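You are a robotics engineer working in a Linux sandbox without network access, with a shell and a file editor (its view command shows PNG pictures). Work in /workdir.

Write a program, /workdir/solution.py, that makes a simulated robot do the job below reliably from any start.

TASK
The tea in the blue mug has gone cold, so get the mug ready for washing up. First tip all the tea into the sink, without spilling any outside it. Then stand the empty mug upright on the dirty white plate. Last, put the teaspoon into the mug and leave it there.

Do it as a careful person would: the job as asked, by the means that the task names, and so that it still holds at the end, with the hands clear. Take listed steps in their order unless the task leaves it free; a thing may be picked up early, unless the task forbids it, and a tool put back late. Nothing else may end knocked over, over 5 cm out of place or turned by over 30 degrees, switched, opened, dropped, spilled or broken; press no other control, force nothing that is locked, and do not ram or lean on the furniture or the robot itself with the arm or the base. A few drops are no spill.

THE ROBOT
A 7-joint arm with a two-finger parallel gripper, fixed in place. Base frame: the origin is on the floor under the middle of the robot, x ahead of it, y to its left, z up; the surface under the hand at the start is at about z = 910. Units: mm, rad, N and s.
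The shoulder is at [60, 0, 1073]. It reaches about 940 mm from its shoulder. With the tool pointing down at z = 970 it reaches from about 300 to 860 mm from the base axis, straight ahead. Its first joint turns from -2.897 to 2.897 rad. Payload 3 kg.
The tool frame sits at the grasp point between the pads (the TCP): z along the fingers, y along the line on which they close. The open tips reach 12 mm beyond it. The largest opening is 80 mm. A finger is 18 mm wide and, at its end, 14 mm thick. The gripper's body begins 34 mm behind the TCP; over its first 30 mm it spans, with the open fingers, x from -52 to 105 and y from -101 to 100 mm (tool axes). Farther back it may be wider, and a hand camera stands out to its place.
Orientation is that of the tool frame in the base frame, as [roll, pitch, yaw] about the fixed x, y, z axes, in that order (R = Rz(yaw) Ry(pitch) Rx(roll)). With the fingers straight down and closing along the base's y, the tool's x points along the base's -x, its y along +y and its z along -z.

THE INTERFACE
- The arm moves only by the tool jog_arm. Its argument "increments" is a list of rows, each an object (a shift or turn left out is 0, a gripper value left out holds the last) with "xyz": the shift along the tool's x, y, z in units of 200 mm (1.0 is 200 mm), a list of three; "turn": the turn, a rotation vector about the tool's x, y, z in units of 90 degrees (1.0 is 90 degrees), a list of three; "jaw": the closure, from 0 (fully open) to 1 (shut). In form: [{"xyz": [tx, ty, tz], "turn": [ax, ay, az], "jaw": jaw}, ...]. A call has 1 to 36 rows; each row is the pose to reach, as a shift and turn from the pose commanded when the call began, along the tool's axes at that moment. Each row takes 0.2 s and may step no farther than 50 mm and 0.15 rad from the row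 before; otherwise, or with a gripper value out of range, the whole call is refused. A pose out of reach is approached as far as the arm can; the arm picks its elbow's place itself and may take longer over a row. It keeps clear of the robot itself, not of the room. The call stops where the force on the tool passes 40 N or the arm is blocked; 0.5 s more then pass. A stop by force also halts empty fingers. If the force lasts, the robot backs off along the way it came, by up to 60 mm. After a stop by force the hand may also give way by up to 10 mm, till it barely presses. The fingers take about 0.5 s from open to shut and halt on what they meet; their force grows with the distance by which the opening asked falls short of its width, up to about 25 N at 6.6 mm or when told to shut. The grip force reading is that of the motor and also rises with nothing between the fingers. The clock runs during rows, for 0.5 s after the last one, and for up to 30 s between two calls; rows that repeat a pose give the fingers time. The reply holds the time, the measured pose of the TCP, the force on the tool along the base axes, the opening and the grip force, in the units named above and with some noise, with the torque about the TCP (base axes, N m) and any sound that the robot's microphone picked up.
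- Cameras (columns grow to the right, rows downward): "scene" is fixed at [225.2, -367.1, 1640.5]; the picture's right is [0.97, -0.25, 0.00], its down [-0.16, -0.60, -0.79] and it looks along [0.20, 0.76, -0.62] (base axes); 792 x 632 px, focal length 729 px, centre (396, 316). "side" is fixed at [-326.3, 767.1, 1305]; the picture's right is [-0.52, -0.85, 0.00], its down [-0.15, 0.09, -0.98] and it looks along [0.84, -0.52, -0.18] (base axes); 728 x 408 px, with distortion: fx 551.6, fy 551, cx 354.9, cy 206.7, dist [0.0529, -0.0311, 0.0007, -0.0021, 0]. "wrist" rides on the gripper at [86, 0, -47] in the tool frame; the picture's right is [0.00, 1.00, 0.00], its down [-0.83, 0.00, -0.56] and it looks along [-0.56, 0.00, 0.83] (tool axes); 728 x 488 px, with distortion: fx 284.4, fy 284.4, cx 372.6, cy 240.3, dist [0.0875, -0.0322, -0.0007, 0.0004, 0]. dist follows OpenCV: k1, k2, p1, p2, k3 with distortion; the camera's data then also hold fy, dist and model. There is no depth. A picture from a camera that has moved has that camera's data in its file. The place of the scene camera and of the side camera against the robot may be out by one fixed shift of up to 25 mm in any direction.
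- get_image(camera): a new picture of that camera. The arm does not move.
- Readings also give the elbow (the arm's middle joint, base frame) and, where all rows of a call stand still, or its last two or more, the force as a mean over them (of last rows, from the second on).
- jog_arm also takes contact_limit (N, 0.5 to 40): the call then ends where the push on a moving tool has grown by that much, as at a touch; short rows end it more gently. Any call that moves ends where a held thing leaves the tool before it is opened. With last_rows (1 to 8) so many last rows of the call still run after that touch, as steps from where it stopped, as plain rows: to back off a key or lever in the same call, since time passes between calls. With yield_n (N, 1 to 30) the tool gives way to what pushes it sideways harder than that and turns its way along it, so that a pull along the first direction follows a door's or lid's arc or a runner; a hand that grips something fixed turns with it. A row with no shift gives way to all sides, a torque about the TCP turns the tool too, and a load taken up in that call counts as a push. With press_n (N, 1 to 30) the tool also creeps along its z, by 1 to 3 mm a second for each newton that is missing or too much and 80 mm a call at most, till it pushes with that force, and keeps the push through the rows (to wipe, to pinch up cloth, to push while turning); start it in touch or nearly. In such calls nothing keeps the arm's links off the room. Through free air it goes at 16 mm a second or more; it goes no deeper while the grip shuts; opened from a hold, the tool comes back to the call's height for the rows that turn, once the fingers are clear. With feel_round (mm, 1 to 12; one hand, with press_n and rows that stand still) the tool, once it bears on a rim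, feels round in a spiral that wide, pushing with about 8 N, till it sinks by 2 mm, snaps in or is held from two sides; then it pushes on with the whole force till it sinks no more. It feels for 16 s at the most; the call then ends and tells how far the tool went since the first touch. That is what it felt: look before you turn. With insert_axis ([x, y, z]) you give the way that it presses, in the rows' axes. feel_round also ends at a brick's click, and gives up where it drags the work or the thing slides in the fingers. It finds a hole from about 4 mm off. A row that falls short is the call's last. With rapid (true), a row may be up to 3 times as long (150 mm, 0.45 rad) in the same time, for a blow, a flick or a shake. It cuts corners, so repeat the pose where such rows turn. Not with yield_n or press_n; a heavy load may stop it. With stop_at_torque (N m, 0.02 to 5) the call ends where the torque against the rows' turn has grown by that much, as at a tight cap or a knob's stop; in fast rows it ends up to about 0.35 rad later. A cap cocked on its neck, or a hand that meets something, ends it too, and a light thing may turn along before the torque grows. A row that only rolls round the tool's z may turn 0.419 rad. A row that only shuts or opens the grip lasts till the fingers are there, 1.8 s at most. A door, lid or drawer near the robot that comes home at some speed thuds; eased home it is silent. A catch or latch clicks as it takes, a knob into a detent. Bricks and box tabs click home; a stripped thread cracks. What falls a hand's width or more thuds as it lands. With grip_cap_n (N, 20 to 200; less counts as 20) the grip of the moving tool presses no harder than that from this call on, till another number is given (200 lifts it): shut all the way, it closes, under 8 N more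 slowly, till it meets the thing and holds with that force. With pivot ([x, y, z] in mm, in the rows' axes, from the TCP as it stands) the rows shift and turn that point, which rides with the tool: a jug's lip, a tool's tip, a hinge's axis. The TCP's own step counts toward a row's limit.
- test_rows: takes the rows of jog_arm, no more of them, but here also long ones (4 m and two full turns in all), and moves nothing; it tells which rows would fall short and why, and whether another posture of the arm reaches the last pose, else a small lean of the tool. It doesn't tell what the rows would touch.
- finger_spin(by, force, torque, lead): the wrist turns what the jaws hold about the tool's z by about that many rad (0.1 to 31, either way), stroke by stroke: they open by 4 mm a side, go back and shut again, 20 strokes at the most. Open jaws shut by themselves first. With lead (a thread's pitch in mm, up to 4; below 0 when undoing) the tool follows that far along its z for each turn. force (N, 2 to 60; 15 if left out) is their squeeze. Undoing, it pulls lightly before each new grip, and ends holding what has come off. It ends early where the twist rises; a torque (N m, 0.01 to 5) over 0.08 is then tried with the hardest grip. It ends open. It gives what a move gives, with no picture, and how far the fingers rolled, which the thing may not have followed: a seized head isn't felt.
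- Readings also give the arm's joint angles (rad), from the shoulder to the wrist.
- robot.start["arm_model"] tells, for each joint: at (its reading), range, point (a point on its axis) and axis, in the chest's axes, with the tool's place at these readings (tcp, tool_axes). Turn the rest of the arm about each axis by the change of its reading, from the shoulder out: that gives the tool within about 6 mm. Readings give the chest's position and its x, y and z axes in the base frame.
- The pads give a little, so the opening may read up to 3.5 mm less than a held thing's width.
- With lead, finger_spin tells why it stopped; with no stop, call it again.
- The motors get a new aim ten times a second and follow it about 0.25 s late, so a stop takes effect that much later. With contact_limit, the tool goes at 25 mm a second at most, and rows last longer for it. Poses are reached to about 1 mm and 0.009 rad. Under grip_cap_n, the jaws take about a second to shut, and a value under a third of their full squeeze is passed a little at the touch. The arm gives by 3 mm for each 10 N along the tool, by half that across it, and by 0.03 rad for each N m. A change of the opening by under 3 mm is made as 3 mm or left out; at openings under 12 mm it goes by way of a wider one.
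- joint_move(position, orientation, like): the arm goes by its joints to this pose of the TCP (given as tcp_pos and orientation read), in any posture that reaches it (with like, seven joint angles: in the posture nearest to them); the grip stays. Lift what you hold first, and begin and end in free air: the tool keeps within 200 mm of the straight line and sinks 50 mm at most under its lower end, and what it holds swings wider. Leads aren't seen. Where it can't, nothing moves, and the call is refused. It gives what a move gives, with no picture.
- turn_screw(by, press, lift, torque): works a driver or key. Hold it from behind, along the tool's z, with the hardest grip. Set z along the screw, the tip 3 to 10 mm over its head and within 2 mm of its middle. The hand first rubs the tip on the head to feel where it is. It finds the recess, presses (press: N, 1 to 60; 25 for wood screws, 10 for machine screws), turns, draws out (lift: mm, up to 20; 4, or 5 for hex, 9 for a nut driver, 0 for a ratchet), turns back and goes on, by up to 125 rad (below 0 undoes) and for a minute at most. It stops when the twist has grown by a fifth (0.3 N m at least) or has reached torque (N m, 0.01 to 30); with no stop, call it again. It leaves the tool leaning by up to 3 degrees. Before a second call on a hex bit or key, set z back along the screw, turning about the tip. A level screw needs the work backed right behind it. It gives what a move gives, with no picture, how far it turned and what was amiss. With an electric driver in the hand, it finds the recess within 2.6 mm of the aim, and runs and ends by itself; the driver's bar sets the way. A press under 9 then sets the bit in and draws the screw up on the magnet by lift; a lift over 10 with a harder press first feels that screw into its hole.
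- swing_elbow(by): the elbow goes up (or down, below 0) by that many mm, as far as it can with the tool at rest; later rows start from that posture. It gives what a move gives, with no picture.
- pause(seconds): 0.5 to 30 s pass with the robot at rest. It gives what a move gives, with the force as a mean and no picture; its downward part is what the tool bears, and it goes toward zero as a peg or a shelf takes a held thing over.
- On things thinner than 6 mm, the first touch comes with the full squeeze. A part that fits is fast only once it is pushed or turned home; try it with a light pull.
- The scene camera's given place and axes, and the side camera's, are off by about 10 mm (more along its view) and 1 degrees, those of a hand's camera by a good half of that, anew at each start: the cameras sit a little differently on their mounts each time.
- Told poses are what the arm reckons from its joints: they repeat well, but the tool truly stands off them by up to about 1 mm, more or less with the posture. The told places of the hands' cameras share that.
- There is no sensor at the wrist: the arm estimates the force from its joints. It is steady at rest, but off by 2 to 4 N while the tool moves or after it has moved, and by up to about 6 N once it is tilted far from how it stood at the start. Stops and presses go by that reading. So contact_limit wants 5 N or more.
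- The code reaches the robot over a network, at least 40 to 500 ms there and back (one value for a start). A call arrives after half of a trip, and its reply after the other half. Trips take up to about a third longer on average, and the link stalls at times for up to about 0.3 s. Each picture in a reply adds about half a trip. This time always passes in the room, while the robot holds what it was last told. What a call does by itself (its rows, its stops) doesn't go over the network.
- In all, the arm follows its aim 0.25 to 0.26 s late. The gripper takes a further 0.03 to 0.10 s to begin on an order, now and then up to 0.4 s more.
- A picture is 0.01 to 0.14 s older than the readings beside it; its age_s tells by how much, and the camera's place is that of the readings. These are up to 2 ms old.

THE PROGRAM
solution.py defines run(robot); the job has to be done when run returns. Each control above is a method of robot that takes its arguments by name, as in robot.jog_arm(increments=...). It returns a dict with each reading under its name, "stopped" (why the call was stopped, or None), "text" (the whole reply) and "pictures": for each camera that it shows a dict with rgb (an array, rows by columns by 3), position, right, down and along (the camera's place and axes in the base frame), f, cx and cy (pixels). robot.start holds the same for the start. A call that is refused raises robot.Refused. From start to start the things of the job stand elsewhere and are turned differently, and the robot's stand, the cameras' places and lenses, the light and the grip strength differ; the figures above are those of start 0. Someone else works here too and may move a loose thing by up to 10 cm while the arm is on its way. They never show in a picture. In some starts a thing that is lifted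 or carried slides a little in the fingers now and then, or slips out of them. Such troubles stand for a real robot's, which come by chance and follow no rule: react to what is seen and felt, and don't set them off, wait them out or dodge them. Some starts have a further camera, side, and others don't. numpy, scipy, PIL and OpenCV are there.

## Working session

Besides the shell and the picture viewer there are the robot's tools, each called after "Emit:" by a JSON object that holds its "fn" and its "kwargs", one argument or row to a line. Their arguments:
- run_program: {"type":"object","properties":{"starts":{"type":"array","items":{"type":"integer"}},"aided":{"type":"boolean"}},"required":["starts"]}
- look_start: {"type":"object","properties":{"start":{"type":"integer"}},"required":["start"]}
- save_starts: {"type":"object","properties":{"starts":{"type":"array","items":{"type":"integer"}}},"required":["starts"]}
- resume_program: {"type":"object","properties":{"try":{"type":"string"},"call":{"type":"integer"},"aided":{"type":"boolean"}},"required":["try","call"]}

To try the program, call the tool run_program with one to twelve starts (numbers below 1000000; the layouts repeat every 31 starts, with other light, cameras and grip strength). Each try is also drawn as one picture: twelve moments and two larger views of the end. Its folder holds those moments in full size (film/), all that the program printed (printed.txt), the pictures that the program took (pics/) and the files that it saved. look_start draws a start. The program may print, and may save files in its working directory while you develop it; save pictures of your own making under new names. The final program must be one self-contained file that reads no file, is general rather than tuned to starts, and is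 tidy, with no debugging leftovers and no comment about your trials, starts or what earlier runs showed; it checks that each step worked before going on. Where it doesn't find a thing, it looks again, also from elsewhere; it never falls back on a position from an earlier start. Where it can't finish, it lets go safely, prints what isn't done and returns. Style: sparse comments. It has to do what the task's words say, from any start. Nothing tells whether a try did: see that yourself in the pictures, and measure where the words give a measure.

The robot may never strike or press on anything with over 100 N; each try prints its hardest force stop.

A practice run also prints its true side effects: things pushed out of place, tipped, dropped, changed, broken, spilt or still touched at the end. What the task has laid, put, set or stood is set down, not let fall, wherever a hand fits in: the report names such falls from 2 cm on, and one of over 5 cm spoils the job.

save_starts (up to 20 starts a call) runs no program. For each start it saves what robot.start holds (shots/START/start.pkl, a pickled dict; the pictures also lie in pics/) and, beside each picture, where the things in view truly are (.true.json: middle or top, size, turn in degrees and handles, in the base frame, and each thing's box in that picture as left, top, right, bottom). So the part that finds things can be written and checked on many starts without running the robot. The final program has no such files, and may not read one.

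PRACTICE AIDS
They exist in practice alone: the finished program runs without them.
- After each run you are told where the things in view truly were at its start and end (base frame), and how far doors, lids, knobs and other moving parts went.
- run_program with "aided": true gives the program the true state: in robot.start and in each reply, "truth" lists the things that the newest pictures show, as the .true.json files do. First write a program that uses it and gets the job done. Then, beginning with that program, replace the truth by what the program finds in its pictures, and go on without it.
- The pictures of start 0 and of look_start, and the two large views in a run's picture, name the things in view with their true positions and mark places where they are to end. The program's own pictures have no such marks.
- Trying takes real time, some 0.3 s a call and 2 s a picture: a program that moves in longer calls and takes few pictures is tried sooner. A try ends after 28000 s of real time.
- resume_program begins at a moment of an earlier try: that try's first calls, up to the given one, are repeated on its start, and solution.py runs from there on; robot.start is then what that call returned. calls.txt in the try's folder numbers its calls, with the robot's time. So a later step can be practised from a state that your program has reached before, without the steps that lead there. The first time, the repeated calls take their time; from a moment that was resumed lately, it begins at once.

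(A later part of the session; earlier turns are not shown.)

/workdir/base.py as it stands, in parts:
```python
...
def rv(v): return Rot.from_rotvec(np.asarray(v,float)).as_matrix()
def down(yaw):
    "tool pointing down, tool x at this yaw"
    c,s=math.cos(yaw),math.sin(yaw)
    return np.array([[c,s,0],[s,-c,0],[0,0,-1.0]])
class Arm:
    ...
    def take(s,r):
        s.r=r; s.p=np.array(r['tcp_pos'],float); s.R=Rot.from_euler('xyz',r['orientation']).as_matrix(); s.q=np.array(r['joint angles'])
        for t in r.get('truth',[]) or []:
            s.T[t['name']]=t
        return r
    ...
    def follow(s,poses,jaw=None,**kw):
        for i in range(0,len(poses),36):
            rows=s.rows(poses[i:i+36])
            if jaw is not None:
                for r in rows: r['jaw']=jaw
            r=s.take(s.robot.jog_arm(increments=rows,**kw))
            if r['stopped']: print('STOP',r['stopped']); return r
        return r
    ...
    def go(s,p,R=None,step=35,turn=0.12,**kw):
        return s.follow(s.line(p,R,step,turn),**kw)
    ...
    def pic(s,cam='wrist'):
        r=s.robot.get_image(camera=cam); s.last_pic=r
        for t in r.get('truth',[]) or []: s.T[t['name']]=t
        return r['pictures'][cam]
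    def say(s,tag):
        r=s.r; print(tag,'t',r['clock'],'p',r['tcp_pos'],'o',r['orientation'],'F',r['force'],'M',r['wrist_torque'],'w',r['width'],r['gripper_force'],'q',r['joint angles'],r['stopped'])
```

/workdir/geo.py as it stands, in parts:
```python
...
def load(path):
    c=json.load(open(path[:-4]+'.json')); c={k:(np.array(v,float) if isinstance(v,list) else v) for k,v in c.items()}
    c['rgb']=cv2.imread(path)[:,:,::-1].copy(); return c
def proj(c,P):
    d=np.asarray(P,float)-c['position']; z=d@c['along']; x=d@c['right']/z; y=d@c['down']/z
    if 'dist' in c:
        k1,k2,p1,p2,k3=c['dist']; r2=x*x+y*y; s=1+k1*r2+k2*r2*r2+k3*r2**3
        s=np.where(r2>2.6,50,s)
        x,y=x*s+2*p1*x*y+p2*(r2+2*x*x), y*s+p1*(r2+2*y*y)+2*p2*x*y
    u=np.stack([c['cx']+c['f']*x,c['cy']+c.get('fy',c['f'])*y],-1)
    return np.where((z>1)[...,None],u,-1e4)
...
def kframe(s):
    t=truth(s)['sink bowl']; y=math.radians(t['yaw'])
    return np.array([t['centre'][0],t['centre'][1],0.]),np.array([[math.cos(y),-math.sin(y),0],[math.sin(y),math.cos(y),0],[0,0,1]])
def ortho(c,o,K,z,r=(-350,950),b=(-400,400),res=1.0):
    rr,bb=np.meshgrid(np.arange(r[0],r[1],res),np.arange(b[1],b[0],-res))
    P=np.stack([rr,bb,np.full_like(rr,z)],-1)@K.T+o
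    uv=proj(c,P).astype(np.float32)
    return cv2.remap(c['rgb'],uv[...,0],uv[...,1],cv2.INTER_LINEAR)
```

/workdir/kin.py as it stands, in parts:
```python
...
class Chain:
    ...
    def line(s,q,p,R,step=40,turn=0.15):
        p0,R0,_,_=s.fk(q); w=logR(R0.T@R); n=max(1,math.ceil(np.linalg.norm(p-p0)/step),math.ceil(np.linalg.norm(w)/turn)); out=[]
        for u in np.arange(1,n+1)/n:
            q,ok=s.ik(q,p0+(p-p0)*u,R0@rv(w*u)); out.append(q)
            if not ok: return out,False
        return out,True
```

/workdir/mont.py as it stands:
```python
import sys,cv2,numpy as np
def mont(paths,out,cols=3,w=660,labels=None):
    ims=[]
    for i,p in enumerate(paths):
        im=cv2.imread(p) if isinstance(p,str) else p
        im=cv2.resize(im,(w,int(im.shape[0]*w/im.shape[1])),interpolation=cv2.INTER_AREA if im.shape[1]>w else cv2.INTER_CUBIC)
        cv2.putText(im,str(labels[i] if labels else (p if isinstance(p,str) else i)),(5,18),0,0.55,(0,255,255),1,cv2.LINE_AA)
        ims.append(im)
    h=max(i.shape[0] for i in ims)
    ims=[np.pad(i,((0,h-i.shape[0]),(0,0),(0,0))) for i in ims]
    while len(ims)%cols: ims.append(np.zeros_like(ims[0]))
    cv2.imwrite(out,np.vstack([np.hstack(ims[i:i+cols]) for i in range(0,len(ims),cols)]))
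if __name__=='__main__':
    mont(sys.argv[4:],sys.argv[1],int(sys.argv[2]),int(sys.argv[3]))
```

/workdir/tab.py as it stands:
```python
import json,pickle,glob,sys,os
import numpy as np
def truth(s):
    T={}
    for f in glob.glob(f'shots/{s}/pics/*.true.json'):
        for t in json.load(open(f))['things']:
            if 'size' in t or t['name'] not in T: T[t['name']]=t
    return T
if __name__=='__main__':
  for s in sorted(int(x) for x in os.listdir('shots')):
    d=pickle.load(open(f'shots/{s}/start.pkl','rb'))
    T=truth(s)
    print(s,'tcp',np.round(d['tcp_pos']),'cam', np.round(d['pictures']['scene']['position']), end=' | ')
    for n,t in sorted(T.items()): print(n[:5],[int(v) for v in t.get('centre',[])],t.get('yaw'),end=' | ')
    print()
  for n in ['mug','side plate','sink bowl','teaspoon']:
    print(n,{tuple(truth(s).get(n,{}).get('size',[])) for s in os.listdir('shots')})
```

Emit:
{"fn": "run_program", "kwargs": {
  "starts": [0],
  "aided": true
}}

```text
start 0: the program ran to its end; ended at 96 s after 59 calls; force stops 0; side effects: none; picture: runs/006_start0/film.png
truly, at the start (base frame, mm): mug middle [370.0, 218.0, 957.0], turned 144.0 degrees; sink bowl middle [293.0, 673.0, 752.0], turned -45.0 degrees; side plate middle [564.0, 139.0, 920.0], turned 45.0 degrees; teaspoon middle [602.0, 324.0, 917.0], turned 110.0 degrees
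truly, at the end (base frame, mm): mug middle [550.0, 149.0, 964.0], turned 147.0 degrees; sink bowl middle [293.0, 673.0, 752.0], turned -45.0 degrees; side plate middle [564.0, 139.0, 920.0], turned 45.0 degrees; teaspoon middle [586.0, 383.0, 917.0], turned 110.0 degrees; steel milk jug middle [677.0, -58.0, 965.0], turned -145.0 degrees; lid middle [867.0, 103.0, 1111.0], turned -40.0 degrees; long life milk carton middle [867.0, 103.0, 1011.0], turned -40.0 degrees; dish brush middle [707.0, 424.0, 930.0], turned 135.0 degrees; lid middle [867.0, 358.0, 1017.0], turned -45.0 degrees; tea tin middle [867.0, 358.0, 966.0], turned -45.0 degrees
truly, parts that move: soap pump slides from 0 (shut) to 13 (open) mm: -0 at the start, -0 to -0 on the way, -0 at the end; tap spout turns from 0 (shut) to 60 (open) degrees: 0 at the start, 0 to 0 on the way, 0 at the end; tap lever turns from 0 (shut) to 40 (open) degrees: 0 at the start, 0 to 0 on the way, 0 at the end
0.0, 964.0], 'size': [116.0, 78.0, 95.0], 'yaw': 147.0, 'tilt': 1, 'foot_top_z': [916.0, 1013.0], 'handles': [[505.0, 179.0, 972.0]]}
{'name': 'mug', 'centre': [550.0, 151.0, 964.0], 'size': [116.0, 78.0, 95.0], 'yaw': 147.0, 'tilt': 0, 'foot_top_z': [916.0, 1011.0], 'handles': [[505.0, 180.0, 972.0]]}
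STOP stopped in row 15: the force on the tool changed by as much as was asked; the commanded pose now lies on the row's line, as far along as the tool got
touch t 71.6 p [615.6, 286.5, 925.0] o [-3.139, -0.524, 1.915] F [0.6, -1.5, 0.7] M [-0.02, 0.2, 0.12] w 31.5 0.0 q [0.367, 0.422, -0.003, 1.908, 0.679, 0.927, 1.141] stopped in row 15: the force on the tool changed by as much as was asked; the commanded pose now lies on the row's line, as far along as the tool got
up t 72.8 p [615.3, 285.7, 927.5] o [-3.142, -0.525, 1.916] F [1.8, -0.9, -2.2] M [0.03, 0.22, 0.03] w 31.5 0.0 q [0.365, 0.417, -0.005, 1.909, 0.679, 0.929, 1.14] None
shut t 74.7 p [615.5, 286.7, 927.4] o [-3.14, -0.525, 1.916] F [1.5, -1.1, -1.8] M [0.05, 0.22, 0.02] w 0.0 19.2 q [0.367, 0.419, -0.003, 1.908, 0.679, 0.93, 1.141] None
lift t 77.0 p [616.0, 286.4, 967.1] o [-3.142, -0.525, 1.916] F [1.2, 1.1, -0.9] M [-0.29, 0.33, 0.07] w 0.0 19.7 q [0.367, 0.358, -0.012, 1.892, 0.648, 0.993, 1.19] None
{'name': 'teaspoon', 'centre': [586.0, 383.0, 917.0], 'size': [140.0, 29.0, 14.0], 'yaw': 110.0, 'tilt': 0, 'foot_top_z': [910.0, 924.0], 'handles': [[593.0, 365.0, 917.0]]}
above t 84.9 p [591.7, 148.1, 1136.8] o [3.14, 0.7, -2.791] F [0.7, 0.9, -2.5] M [0.0, -0.14, -0.07] w 0.0 19.5 q [0.428, -0.279, -0.154, 2.478, 0.065, 0.243, -0.143] None
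{'name': 'teaspoon', 'centre': [586.0, 383.0, 917.0], 'size': [140.0, 29.0, 14.0], 'yaw': 110.0, 'tilt': 0, 'foot_top_z': [910.0, 924.0], 'handles': [[593.0, 365.0, 917.0]]}
in t 90.5 p [575.2, 142.2, 1041.8] o [3.138, 0.698, -2.791] F [2.4, 1.5, -0.9] M [-0.36, 0.11, 0.03] w 0.0 19.7 q [0.62, -0.159, -0.314, 2.628, 0.241, -0.035, -0.304] None
{'name': 'teaspoon', 'centre': [586.0, 383.0, 917.0], 'size': [140.0, 29.0, 14.0], 'yaw': 110.0, 'tilt': 0, 'foot_top_z': [910.0, 924.0], 'handles': [[593.0, 365.0, 917.0]]}
{'name': 'teaspoon', 'centre': [586.0, 383.0, 917.0], 'size': [140.0, 29.0, 14.0], 'yaw': 110.0, 'tilt': 0, 'foot_top_z': [910.0, 924.0], 'handles': [[593.0, 365.0, 917.0]]}
{'name': 'teaspoon', 'centre': [586.0, 383.0, 917.0], 'size': [140.0, 29.0, 14.0], 'yaw': 110.0, 'tilt': 0, 'foot_top_z': [910.0, 924.0], 'handles': [[593.0, 365.0, 917.0]]}
```

```bash
cd /workdir && head -25 runs/006_start0/printed.txt | cut -c1-260; ls runs/006_start0/pics/*.png | xargs -n1 basename | tr '\n' ' '; python3 mont.py v/a.png 4 480 $(ls runs/006_start0/pics/*.png | tail -n +4 | head -16)
```

```text
shut t 7.2 p [391.8, 243.2, 990.2] o [-3.131, 0.0, 2.967] F [-1.1, 1.0, 1.6] M [-0.27, 0.16, 0.12] w 4.7 24.8 q [0.522, -0.295, 0.113, 2.615, 0.035, 0.829, 0.782] None
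lift t 8.9 p [391.5, 243.7, 1014.1] o [3.14, 0.002, 2.97] F [0.0, 0.6, -7.4] M [0.1, 0.11, 0.0] w 4.7 25.0 q [0.525, -0.342, 0.108, 2.592, 0.047, 0.888, 0.768] None
{'name': 'mug', 'centre': [371.0, 218.0, 981.0], 'size': [116.0, 78.0, 95.0], 'yaw': 147.0, 'tilt': 2, 'foot_top_z': [932.0, 1030.0], 'handles': [[326.0, 247.0, 989.0]]}
over t 15.5 p [248.1, 656.5, 1013.6] o [3.14, -0.002, -2.881] F [0.4, -0.7, -5.2] M [0.24, 0.1, 0.04] w 4.7 25.1 q [0.967, 0.49, 0.396, 1.573, -0.202, 1.117, 1.15] None
every row is in reach
45 t 20.8 p [253.2, 649.4, 1040.1] o [2.457, -0.419, -2.73] F [0.0, 0.0, -5.5] M [-0.09, 0.09, 0.06] w 4.7 24.6 q [0.504, 0.442, 0.723, 1.815, 0.634, 0.853, 0.49] None
0
65 t 23.7 p [265.9, 639.7, 1050.0] o [2.095, -0.546, -2.564] F [1.0, 0.9, -6.5] M [-0.09, 0.37, 0.08] w 4.7 25.3 q [0.311, 0.518, 0.855, 1.848, 0.956, 0.935, 0.192] None
0
80 t 26.4 p [278.2, 629.5, 1055.5] o [1.776, -0.601, -2.384] F [0.8, 1.5, -3.4] M [-0.27, 0.11, 0.17] w 4.7 24.9 q [0.192, 0.627, 0.923, 1.85, 1.119, 1.059, 0.016] None
81
90 t 28.6 p [287.1, 621.9, 1059.0] o [1.569, -0.613, -2.267] F [1.6, 0.9, -3.7] M [-0.29, 0.08, 0.32] w 4.7 25.3 q [0.134, 0.709, 0.953, 1.85, 1.192, 1.145, -0.066] None
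91
100 t 30.9 p [296.8, 613.3, 1061.7] o [1.365, -0.595, -2.154] F [2.6, 4.8, -5.7] M [0.0, 0.15, 0.52] w 4.7 24.9 q [0.089, 0.799, 0.974, 1.843, 1.244, 1.234, -0.141] None
101
108 t 32.6 p [304.4, 608.1, 1060.9] o [1.19, -0.583, -2.053] F [0.1, 3.7, -5.9] M [-0.12, 0.28, 0.11] w 4.7 25.3 q [0.07, 0.89, 0.983, 1.826, 1.274, 1.311, -0.175] None
109
pause t 43.4 p [246.7, 656.4, 1014.2] o [3.133, -0.002, -2.88] F [0.8, 0.1, -3.7] M [0.05, 0.25, 0.06] w 4.4 24.4 q [0.97, 0.485, 0.391, 1.58, -0.194, 1.108, 1.143] None
{'name': 'mug', 'centre': [-123.0, 839.0, 957.0], 'size': [116.0, 78.0, 95.0], 'yaw': -165.0, 'tilt': 0, 'foot_top_z': [910.0, 1005.0], 'handles': [[-175.0, 825.0, 965.0]]}
overplate t 52.5 p [570.6, 175.7, 1035.2] o [-3.14, 0.005, 2.97] F [2.0, 2.4, -3.6] M [-0.05, 0.3, 0.03] w 4.7 25.0 q [0.346, 0.012, -0.014, 2.15, -0.005, 0.976, 0.506] None
STOP stopped in row 14: the force on the tool changed by as much as was asked; the commanded pose now lies on the row's line, as far along as the tool got
down t 56.2 p [570.4, 175.8, 997.2] o [-3.136, 0.004, 2.968] F [0.1, 1.0, -1.9] M [-0.08, 0.19, 0.07] w 4.4 24.9 q [0.344, 0.063, -0.01, 2.194, -0.007, 0.885, 0.51] stopped in row 14: the force on the tool changed by as much as was asked; the commanded pose no
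clock: 56.2
tcp_pos: [570.4, 175.8, 997.2]
orientation: [-3.136, 0.004, 2.968]
000_scene.png 000_side.png 000_wrist.png 006_wrist.png 012_wrist.png 014_wrist.png 015_side.png 018_wrist.png 019_side.png 021_wrist.png 022_side.png 024_wrist.png 027_wrist.png 028_side.png 030_wrist.png 031_scene.png 035_wrist.png 039_wrist.png 041_wrist.png 046_wrist.png 050_wrist.png 053_wrist.png 056_wrist.png 059_wrist.png 063_wrist.png 064_side.png 067_wrist.png 068_side.png 070_wrist.png 073_wrist.png 
```

View /workdir/v/a.png

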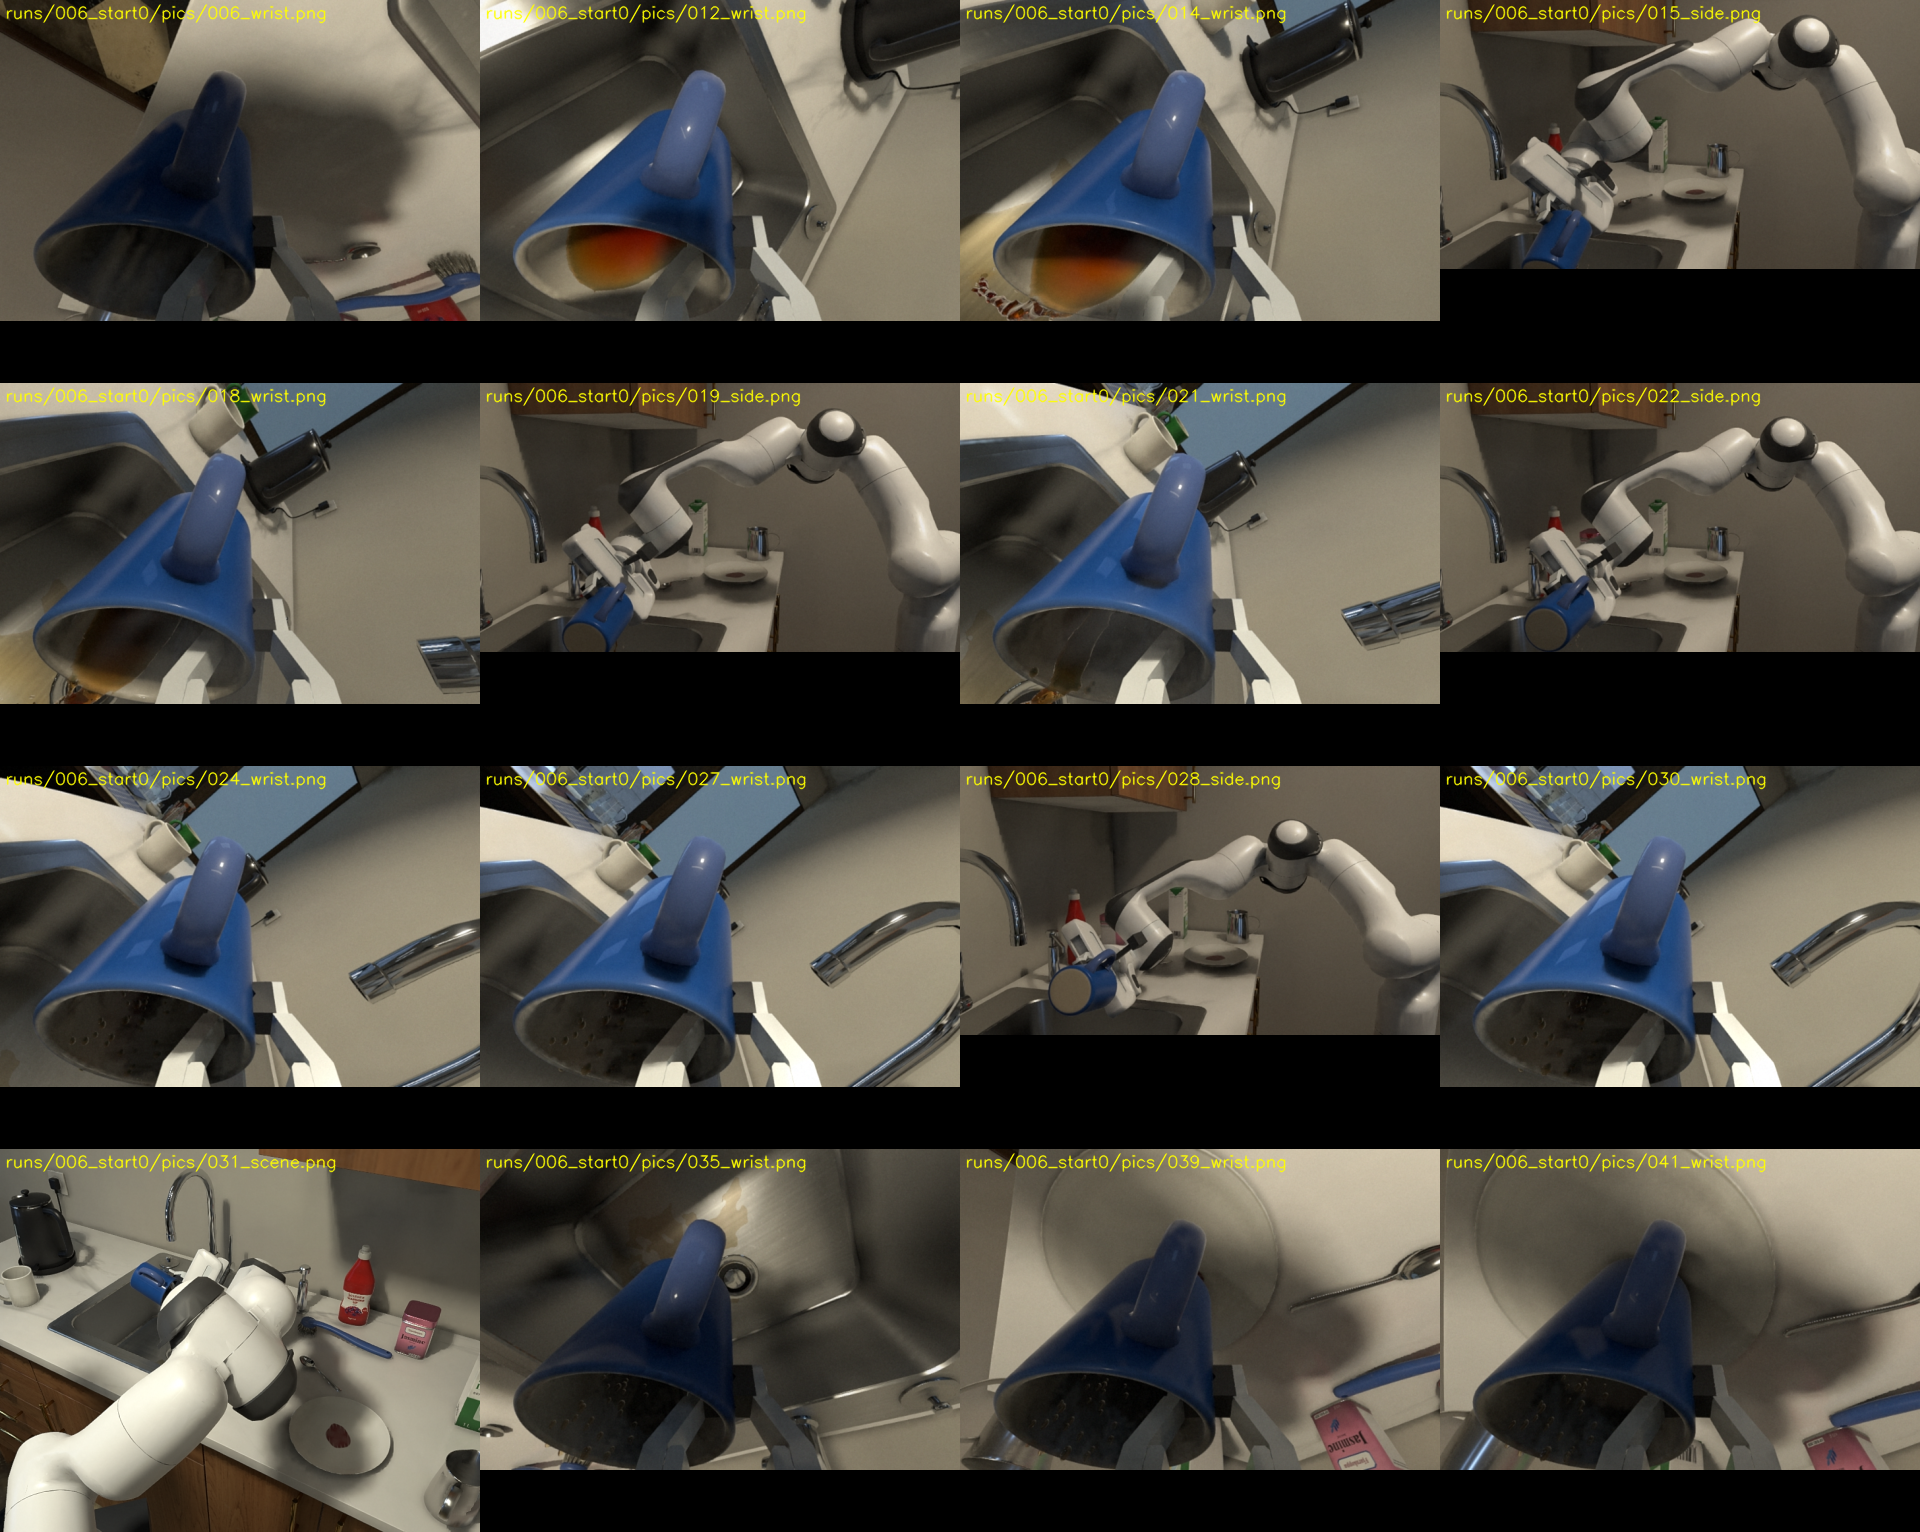

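```bash
cd /workdir && python3 mont.py v/a.png 2 728 $(for i in 046 050 053 063; do ls runs/006_start0/pics/${i}_wrist.png; done); sed -n 26,36p runs/006_start0/printed.txt | cut -c1-200
```

```text
force: [0.1, 1.0, -1.9]
wrist_torque: [-0.08, 0.19, 0.07]
width: 4.4
gripper_force: 24.9
joint angles: [0.344, 0.063, -0.01, 2.194, -0.007, 0.885, 0.51]
elbow: [156.1, 34.0, 1382.9]
joints allow a turn about the tool's z of: [1.571, -4.014]
chest position: [0.0, -0.1, 1073.0]
chest axes: [[1.0, 0.0, 0.0], [0.0, 1.0, 0.0], [0.0, 0.0, 1.0]]
stopped in row 14: the force on the tool changed by as much as was asked; the commanded pose now lies on the row's line, as far along as the tool got
{'name': 'mug', 'centre': [550.0, 150.0, 964.0], 'size': [116.0, 78.0, 95.0], 'yaw': 147.0, 'tilt': 1, 'foot_top_z': [916.0, 1013.0], 'handles': [[505.0, 179.0, 972.0]]}
```

View /workdir/v/a.png

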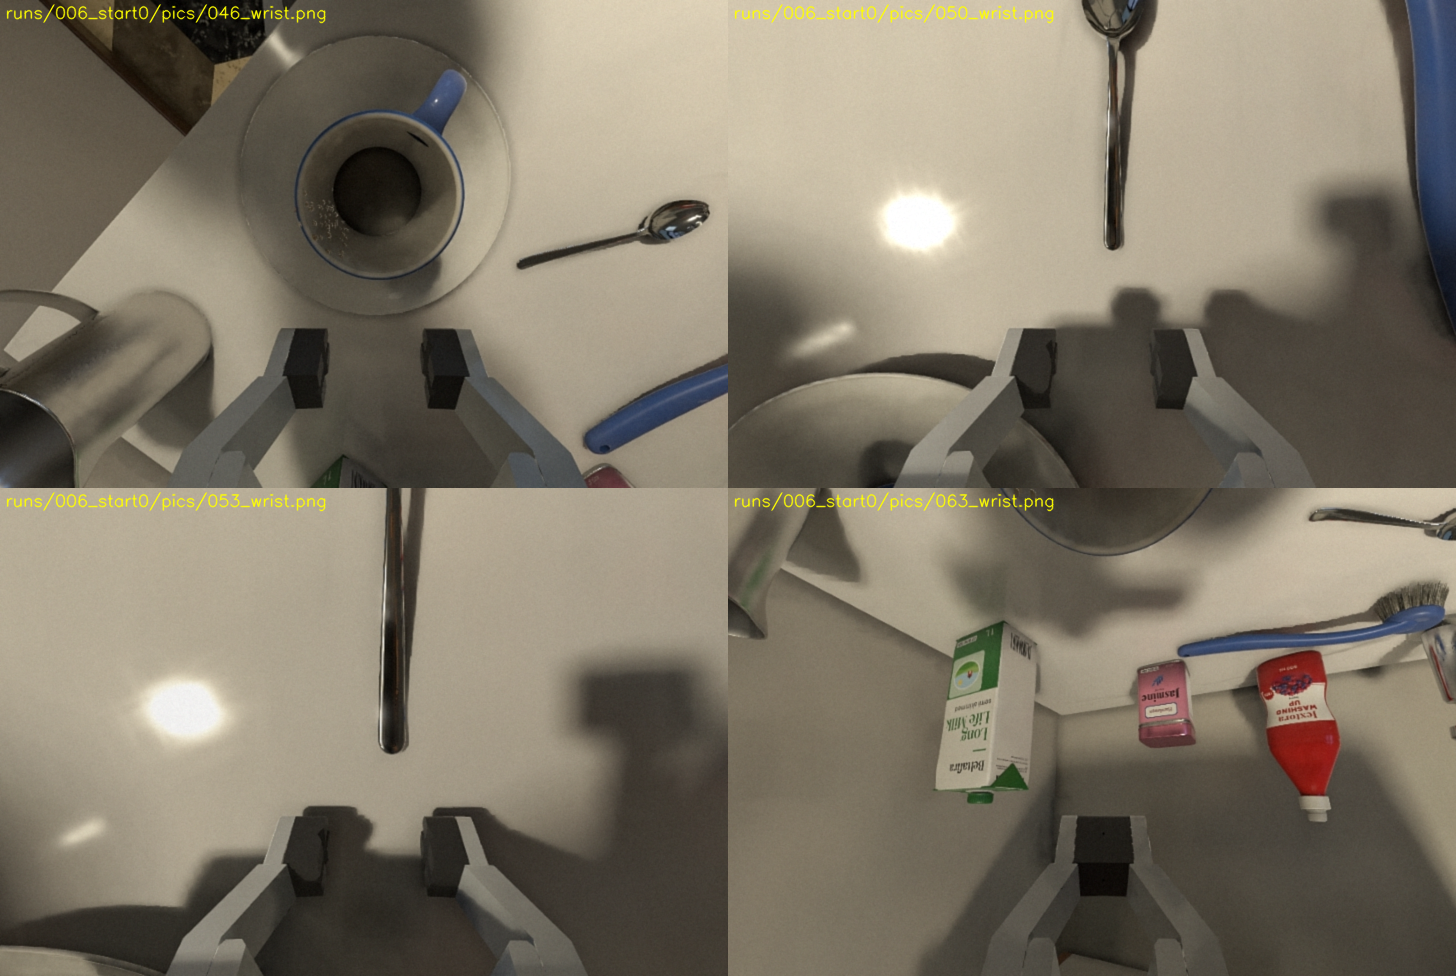

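```bash
cd /workdir && ls runs/006_start0/pics | grep -c true; python3 - <<'E'
from geo import *
from mont import mont
from scipy.spatial.transform import Rotation as Rot
out=[];lab=[]
best=[]
for s in range(40):
    d=pickle.load(open(f'shots/{s}/start.pkl','rb'))
    p=np.array(d['tcp_pos']); R=Rot.from_euler('xyz',d['orientation']).as_matrix()
    assert abs(d['chest position'][2]-1073)<1
    for cam in ('scene','side'):
        c=load(f'shots/{s}/pics/000_{cam}.png'); v=R.T@(p-c['position']); n=np.linalg.norm(v); v/=n
        uv=proj(c,np.array([p,p-R[:,2]*170])); h,w=c['rgb'].shape[:2]
        if (uv>20).all() and (uv[:,0]<w-40).all(): best.append((abs(v[1]),abs(v[0]),s,cam))
sel=sorted(best)[-3:]+sorted(best,key=lambda t:t[1])[-1:]
for _,_,s,cam in sel:
    d=pickle.load(open(f'shots/{s}/start.pkl','rb'))
    p=np.array(d['tcp_pos']); R=Rot.from_euler('xyz',d['orientation']).as_matrix(); c=load(f'shots/{s}/pics/000_{cam}.png')
    v=R.T@(p-c['position']); ax=0 if abs(v[1])>abs(v[0]) else 1
    a,z=np.meshgrid(np.arange(-140,140,.6),np.arange(-240,40,.6))
    uv=proj(c,p+a[...,None]*R[:,ax]+z[...,None]*R[:,2]).astype(np.float32)
    im=cv2.remap(c['rgb'],uv[...,0],uv[...,1],cv2.INTER_CUBIC)[:,:,::-1]; im=(255*(im/255)**0.7).astype(np.uint8).copy()
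    for k in range(-100,101,50): cv2.line(im,(int((k+140)/.6),0),(int((k+140)/.6),600),(0,255,255) if k==0 else (0,120,120),1)
    for k in range(-200,1,50): cv2.line(im,(0,int((k+240)/.6)),(600,int((k+240)/.6)),(0,120,120),1)
    out.append(im); lab.append(f'{s} {cam} ax{ax} {np.round(v/np.linalg.norm(v),2)}')
mont(out,'v/a.png',4,467,lab)
E
```

```text
0
```

View /workdir/v/a.png

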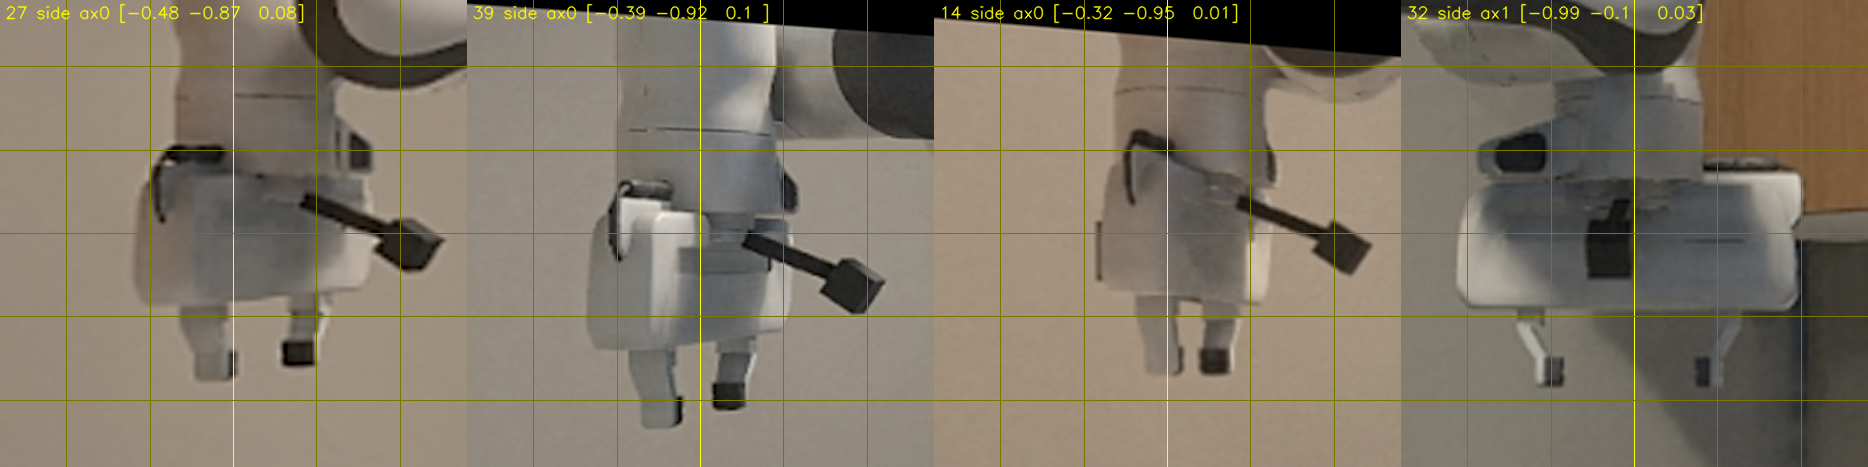

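```bash
cd /workdir && cat > ex4.py <<'E'
def run(robot):
    a=Arm(robot); D=math.radians
    def target():
        sp=a.T['teaspoon']; u=np.array([math.cos(D(sp['yaw'])),math.sin(D(sp['yaw'])),0]); s=np.array(sp['centre'])
        R=down(D(sp['yaw']))@rv([0,D(40),0]); g=s-34*u; g[2]=925; return g,R,u
    g,R,u=target()
    a.go(g+[0,0,140],R,jaw=0.6); a.pic(); g,R,u=target()
    a.go(g+[0,0,50],R); a.pic(); g,R,u=target(); a.go(g+[0,0,12],R); a.pic(); print(a.T['teaspoon'])
    a.go(g+[0,0,-6],step=3,contact_limit=5); a.say('touch')
    a.go(a.p+[0,0,1]); a.say('up'); a.pic()
    a.follow([(a.p,a.R)]*5,jaw=1.0); a.say('shut'); a.pic(); p0=a.p.copy();  print(a.T['teaspoon'])
    a.go(a.p+[0,0,40],step=10); a.say('lift'); a.pic(); print(a.T['teaspoon'])
    a.go(a.p+[0,-50,100]); a.go(a.p,down(D(215))@rv([0,D(-30),0])); a.say('tilted'); a.pic(); a.pic('side'); print(a.T['teaspoon'])
    a.take(robot.pause(seconds=10)); a.pic(); print(a.T['teaspoon'])
    a.go(p0+[0,0,100],R); a.go(p0+[0,0,1]); a.pic(); print(a.T['teaspoon'])
    a.follow([(a.p,a.R)]*5,jaw=0.6)
    a.go(a.p+[0,0,60]); a.go(a.p+[-30,30,0],down(D(135))@rv([0,D(62),0])); a.say('t62')
    p=a.p.copy(); p[2]=915; a.go(p,step=5,contact_limit=6); a.say('touch62'); a.pic('side')
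    a.go(a.p+[0,0,60])
E
cat base.py ex4.py > solution.py
```

```text
(no output)
```

Emit:
{"fn": "run_program", "kwargs": {
  "starts": [13],
  "aided": true
}}

```text
start 13: the program ran to its end; ended at 53 s after 28 calls; force stops 0; side effects: none; picture: runs/007_start13/film.png
truly, at the start (base frame, mm): mug middle [278.0, 259.0, 957.0], turned -15.0 degrees; sink bowl middle [222.0, 673.0, 752.0], turned -45.0 degrees; side plate middle [504.0, 162.0, 920.0], turned 71.0 degrees; teaspoon middle [552.0, 378.0, 917.0], turned 124.0 degrees
truly, at the end (base frame, mm): mug middle [278.0, 259.0, 957.0], turned -15.0 degrees; sink bowl middle [222.0, 673.0, 752.0], turned -45.0 degrees; side plate middle [504.0, 162.0, 920.0], turned 71.0 degrees; teaspoon middle [554.0, 376.0, 917.0], turned 124.0 degrees; dish brush middle [636.0, 424.0, 930.0], turned 135.0 degrees; washing-up liquid middle [704.0, 506.0, 1022.0], turned -35.0 degrees; soap pump middle [559.0, 595.0, 1037.0], slid to -0.0 (shut 0.0, open 13.0); lid middle [796.0, 358.0, 1017.0], turned -45.0 degrees; tea tin middle [796.0, 358.0, 966.0], turned -45.0 degrees; long life milk carton middle [796.0, 103.0, 1011.0], turned -40.0 degrees; steel milk jug middle [697.0, 32.0, 965.0], turned -145.0 degrees; lid middle [796.0, 103.0, 1111.0], turned -40.0 degrees; tap lever middle [429.0, 796.0, 982.0], turned to 0.0 degrees (shut 0.0, open 40.0)
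truly, parts that move: soap pump slides from 0 (shut) to 13 (open) mm: -0 at the start, -0 to -0 on the way, -0 at the end; tap lever turns from 0 (shut) to 40 (open) degrees: 0 at the start, 0 to 0 on the way, 0 at the end
25.0] o [-3.14, -0.696, 2.162] F [-0.7, -0.7, 3.1] M [-0.17, -0.22, 0.24] w 32.1 0.1 q [0.55, 0.476, -0.133, 1.838, 0.841, 1.143, 0.918] stopped in row 8: the force on the tool changed by as much as was asked; the commanded pose now lies on the row's line, as far along as the tool got
up t 10.6 p [570.9, 350.5, 926.0] o [-3.14, -0.696, 2.162] F [-0.9, -0.2, 2.3] M [-0.15, -0.19, 0.15] w 32.1 0.0 q [0.55, 0.475, -0.133, 1.838, 0.841, 1.145, 0.918] None
shut t 12.6 p [571.3, 349.6, 926.1] o [-3.141, -0.697, 2.168] F [-1.5, 0.0, 2.1] M [-0.19, -0.25, 0.08] w 6.5 38.3 q [0.548, 0.476, -0.133, 1.834, 0.838, 1.15, 0.915] None
{'name': 'teaspoon', 'centre': [552.0, 377.0, 917.0], 'size': [140.0, 29.0, 14.0], 'yaw': 124.0, 'tilt': 0, 'foot_top_z': [910.0, 924.0], 'handles': [[563.0, 361.0, 917.0]]}
lift t 15.0 p [571.1, 349.6, 966.1] o [-3.141, -0.697, 2.168] F [-0.1, 0.2, 0.3] M [-0.11, -0.12, 0.06] w 6.5 39.3 q [0.546, 0.415, -0.138, 1.826, 0.806, 1.199, 0.969] None
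{'name': 'teaspoon', 'centre': [552.0, 377.0, 957.0], 'size': [140.0, 29.0, 14.0], 'yaw': 124.0, 'tilt': 0, 'foot_top_z': [950.0, 964.0], 'handles': [[563.0, 361.0, 957.0]]}
tilted t 22.9 p [570.4, 299.9, 1066.3] o [3.138, 0.529, -2.533] F [-1.0, 1.7, 1.1] M [-0.31, 0.04, 0.21] w 6.5 39.2 q [0.609, -0.042, -0.075, 2.332, 0.119, 0.328, -0.18] None
{'name': 'teaspoon', 'centre': [570.0, 300.0, 1034.0], 'size': [140.0, 29.0, 14.0], 'yaw': -146.0, 'tilt': 72, 'foot_top_z': [965.0, 1102.0], 'handles': [[575.0, 304.0, 1052.0]]}
{'name': 'teaspoon', 'centre': [570.0, 300.0, 1034.0], 'size': [140.0, 29.0, 14.0], 'yaw': -146.0, 'tilt': 72, 'foot_top_z': [965.0, 1102.0], 'handles': [[575.0, 304.0, 1052.0]]}
{'name': 'teaspoon', 'centre': [554.0, 376.0, 917.0], 'size': [140.0, 29.0, 14.0], 'yaw': 124.0, 'tilt': 2, 'foot_top_z': [910.0, 925.0], 'handles': [[565.0, 360.0, 917.0]]}
t62 t 47.1 p [541.2, 379.7, 987.0] o [-3.14, -1.084, 2.354] F [0.1, 1.6, 2.0] M [-0.35, -0.19, 0.47] w 32.4 0.0 q [0.408, 0.539, -0.023, 1.677, 0.963, 1.567, 0.826] None
STOP stopped in row 17: the force on the tool changed by as much as was asked; the commanded pose now lies on the row's line, as far along as the tool got
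touch62 t 51.2 p [540.9, 380.0, 937.0] o [-3.138, -1.081, 2.353] F [0.4, 0.8, 3.6] M [-0.33, -0.2, 0.47] w 32.4 0.2 q [0.407, 0.616, -0.012, 1.681, 0.963, 1.511, 0.766] stopped in row 17: the force on the tool changed by as much as was asked; the commanded pose now lies on the row's line, as far along as the tool got
```

```bash
cd /workdir && python3 - <<'E'
import cv2,glob
from mont import mont
w=sorted(glob.glob('runs/007_start13/pics/*wrist.png')); s=sorted(glob.glob('runs/007_start13/pics/*side.png'))
im=cv2.imread(s[-1]); print(im.shape)
a=cv2.imread('shots/2/pics/000_scene.png')[0:200,400:700]
mont([w[2],w[5],w[7],s[1],s[-1],a],'v/a.png',3,660)
E
```

```text
(408, 728, 3)
```

View /workdir/v/a.png

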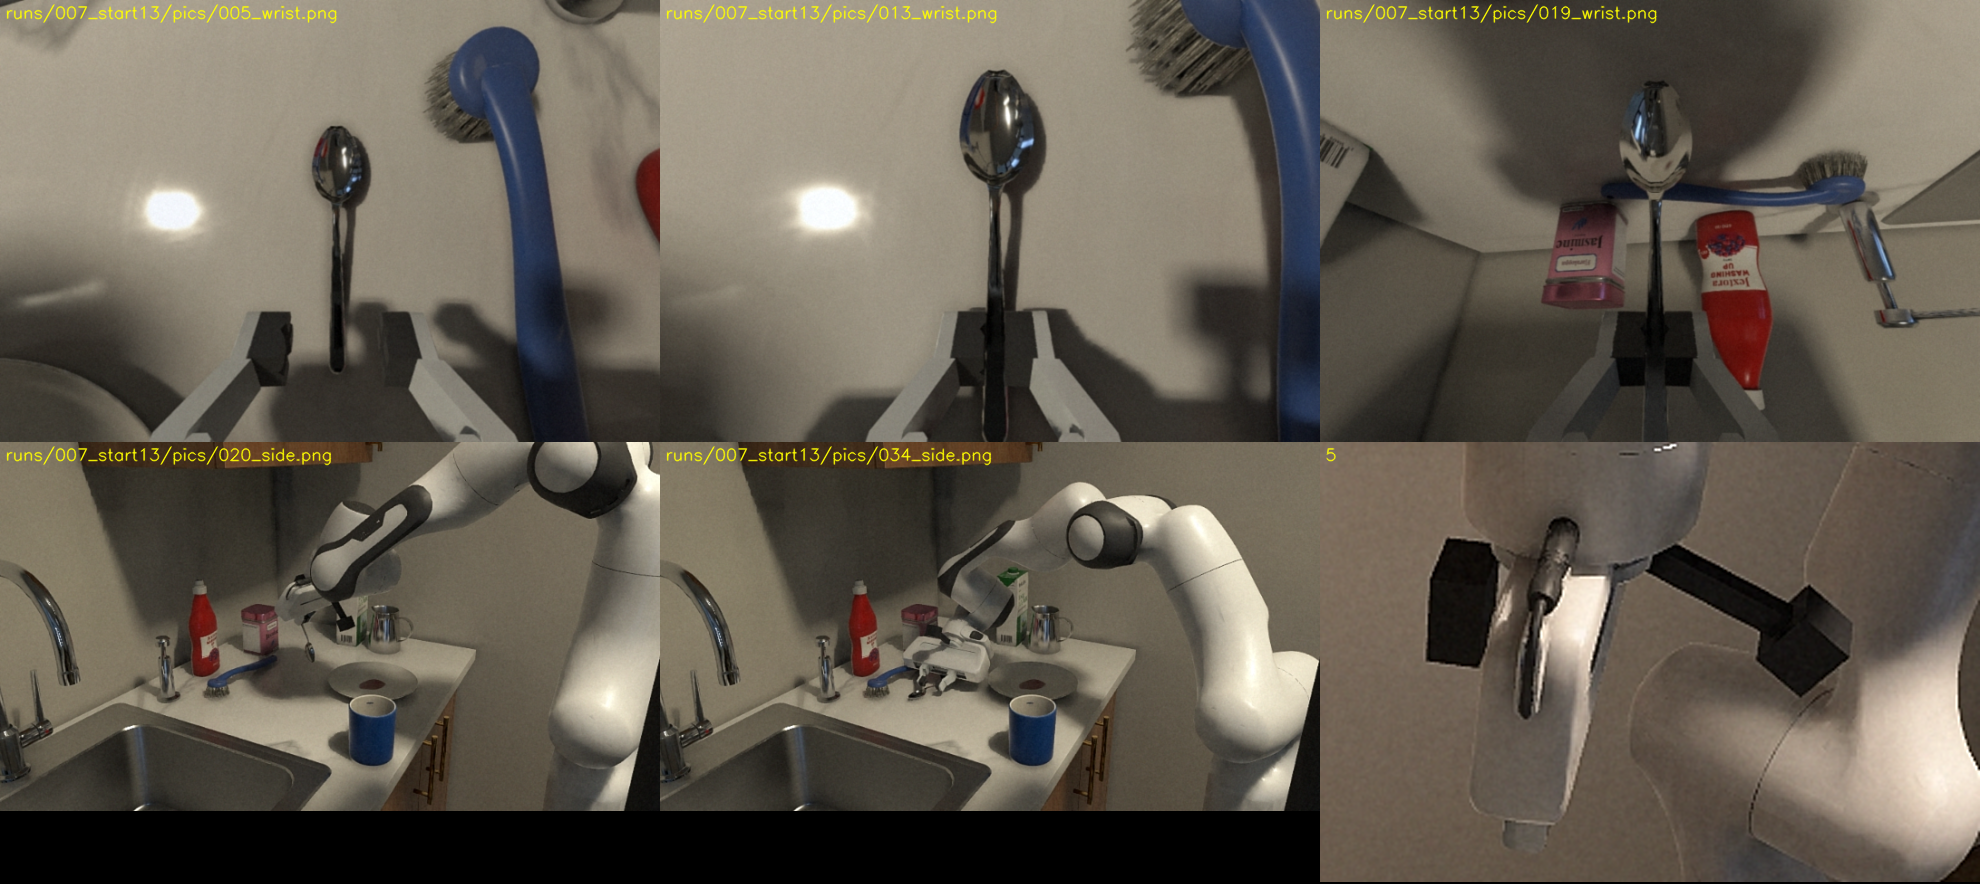

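```bash
cd /workdir && python3 - <<'E'
from geo import *
from mont import mont
ims=[];gs=[]
for s in range(40):
    o,K=kframe(s); d=pickle.load(open(f'shots/{s}/start.pkl','rb'))
    im=ortho(load(f'shots/{s}/pics/000_wrist.png'),o,K,912,r=(-350,1000),b=(-400,400),res=1.0).astype(np.float32)
    g=np.log(im.mean(2)+8); ok=cv2.erode((im.sum(2)>0).astype(np.uint8),np.ones((9,9)))>0
    g=cv2.GaussianBlur(g,(0,0),1.5); m=np.hypot(*np.gradient(g)); m[~ok]=np.nan; gs.append(m.astype(np.float32)); ims.append(im.astype(np.uint8))
    print(s,np.round((np.array(d['tcp_pos'])-o)@K).astype(int),end=' ')
G=np.nan_to_num(np.nanmean(np.minimum(np.array(gs),0.04),0))
im=cv2.cvtColor(np.clip(G/0.035*255,0,255).astype(np.uint8),cv2.COLOR_GRAY2BGR)
for r in range(-300,1000,100): cv2.line(im,(r+350,0),(r+350,10),(0,255,255)); cv2.putText(im,str(r),(r+335,25),0,0.4,(0,255,255))
for b in range(-300,400,100): cv2.line(im,(0,400-b),(10,400-b),(0,255,255)); cv2.putText(im,str(b),(12,404-b),0,0.4,(0,255,255))
cv2.imwrite('v/a.png',im)
mont([ims[i][:,:,::-1].copy() for i in (1,6,9,10,16,26)],'v/b.png',3,660)
E
```

```text
0 [ 363 -207 1322] 1 [ 152 -280 1299] 2 [ 202 -285 1321] 3 [ 320 -148 1280] 4 [ 585 -341 1268] 5 [ 459 -155 1219] 6 [ 161 -209 1267] 7 [ 607 -369 1252] 8 [ 617 -300 1238] 9 [  57 -354 1265] 10 [ -10 -266 1290] 11 [ 558 -165 1305] 12 [ 633 -177 1296] 13 [ 335 -238 1222] 14 [ 434 -333 1235] 15 [ 120 -382 1304] 16 [ 110 -177 1269] 17 [ 234 -263 1286] 18 [ 612 -234 1279] 19 [  97 -328 1220] 20 [ 459 -253 1304] 21 [  67 -317 1298] 22 [  73 -369 1250] 23 [ 104 -247 1281] 24 [ 128 -244 1298] 25 [ 439 -212 1263] 26 [ 296 -302 1313] 27 [ 577 -308 1260] 28 [  56 -481 1223] 29 [ 571 -209 1230] 30 [ 276 -178 1226] 31 [ 427 -256 1233] 32 [ 421 -309 1270] 33 [ 618 -273 1303] 34 [ 415 -161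 1293] 35 [ 478 -135 1272] 36 [ 175 -217 1301] 37 [ 554 -293 1256] 38 [ 261 -126 1318] 39 [  87 -192 1283] 
```

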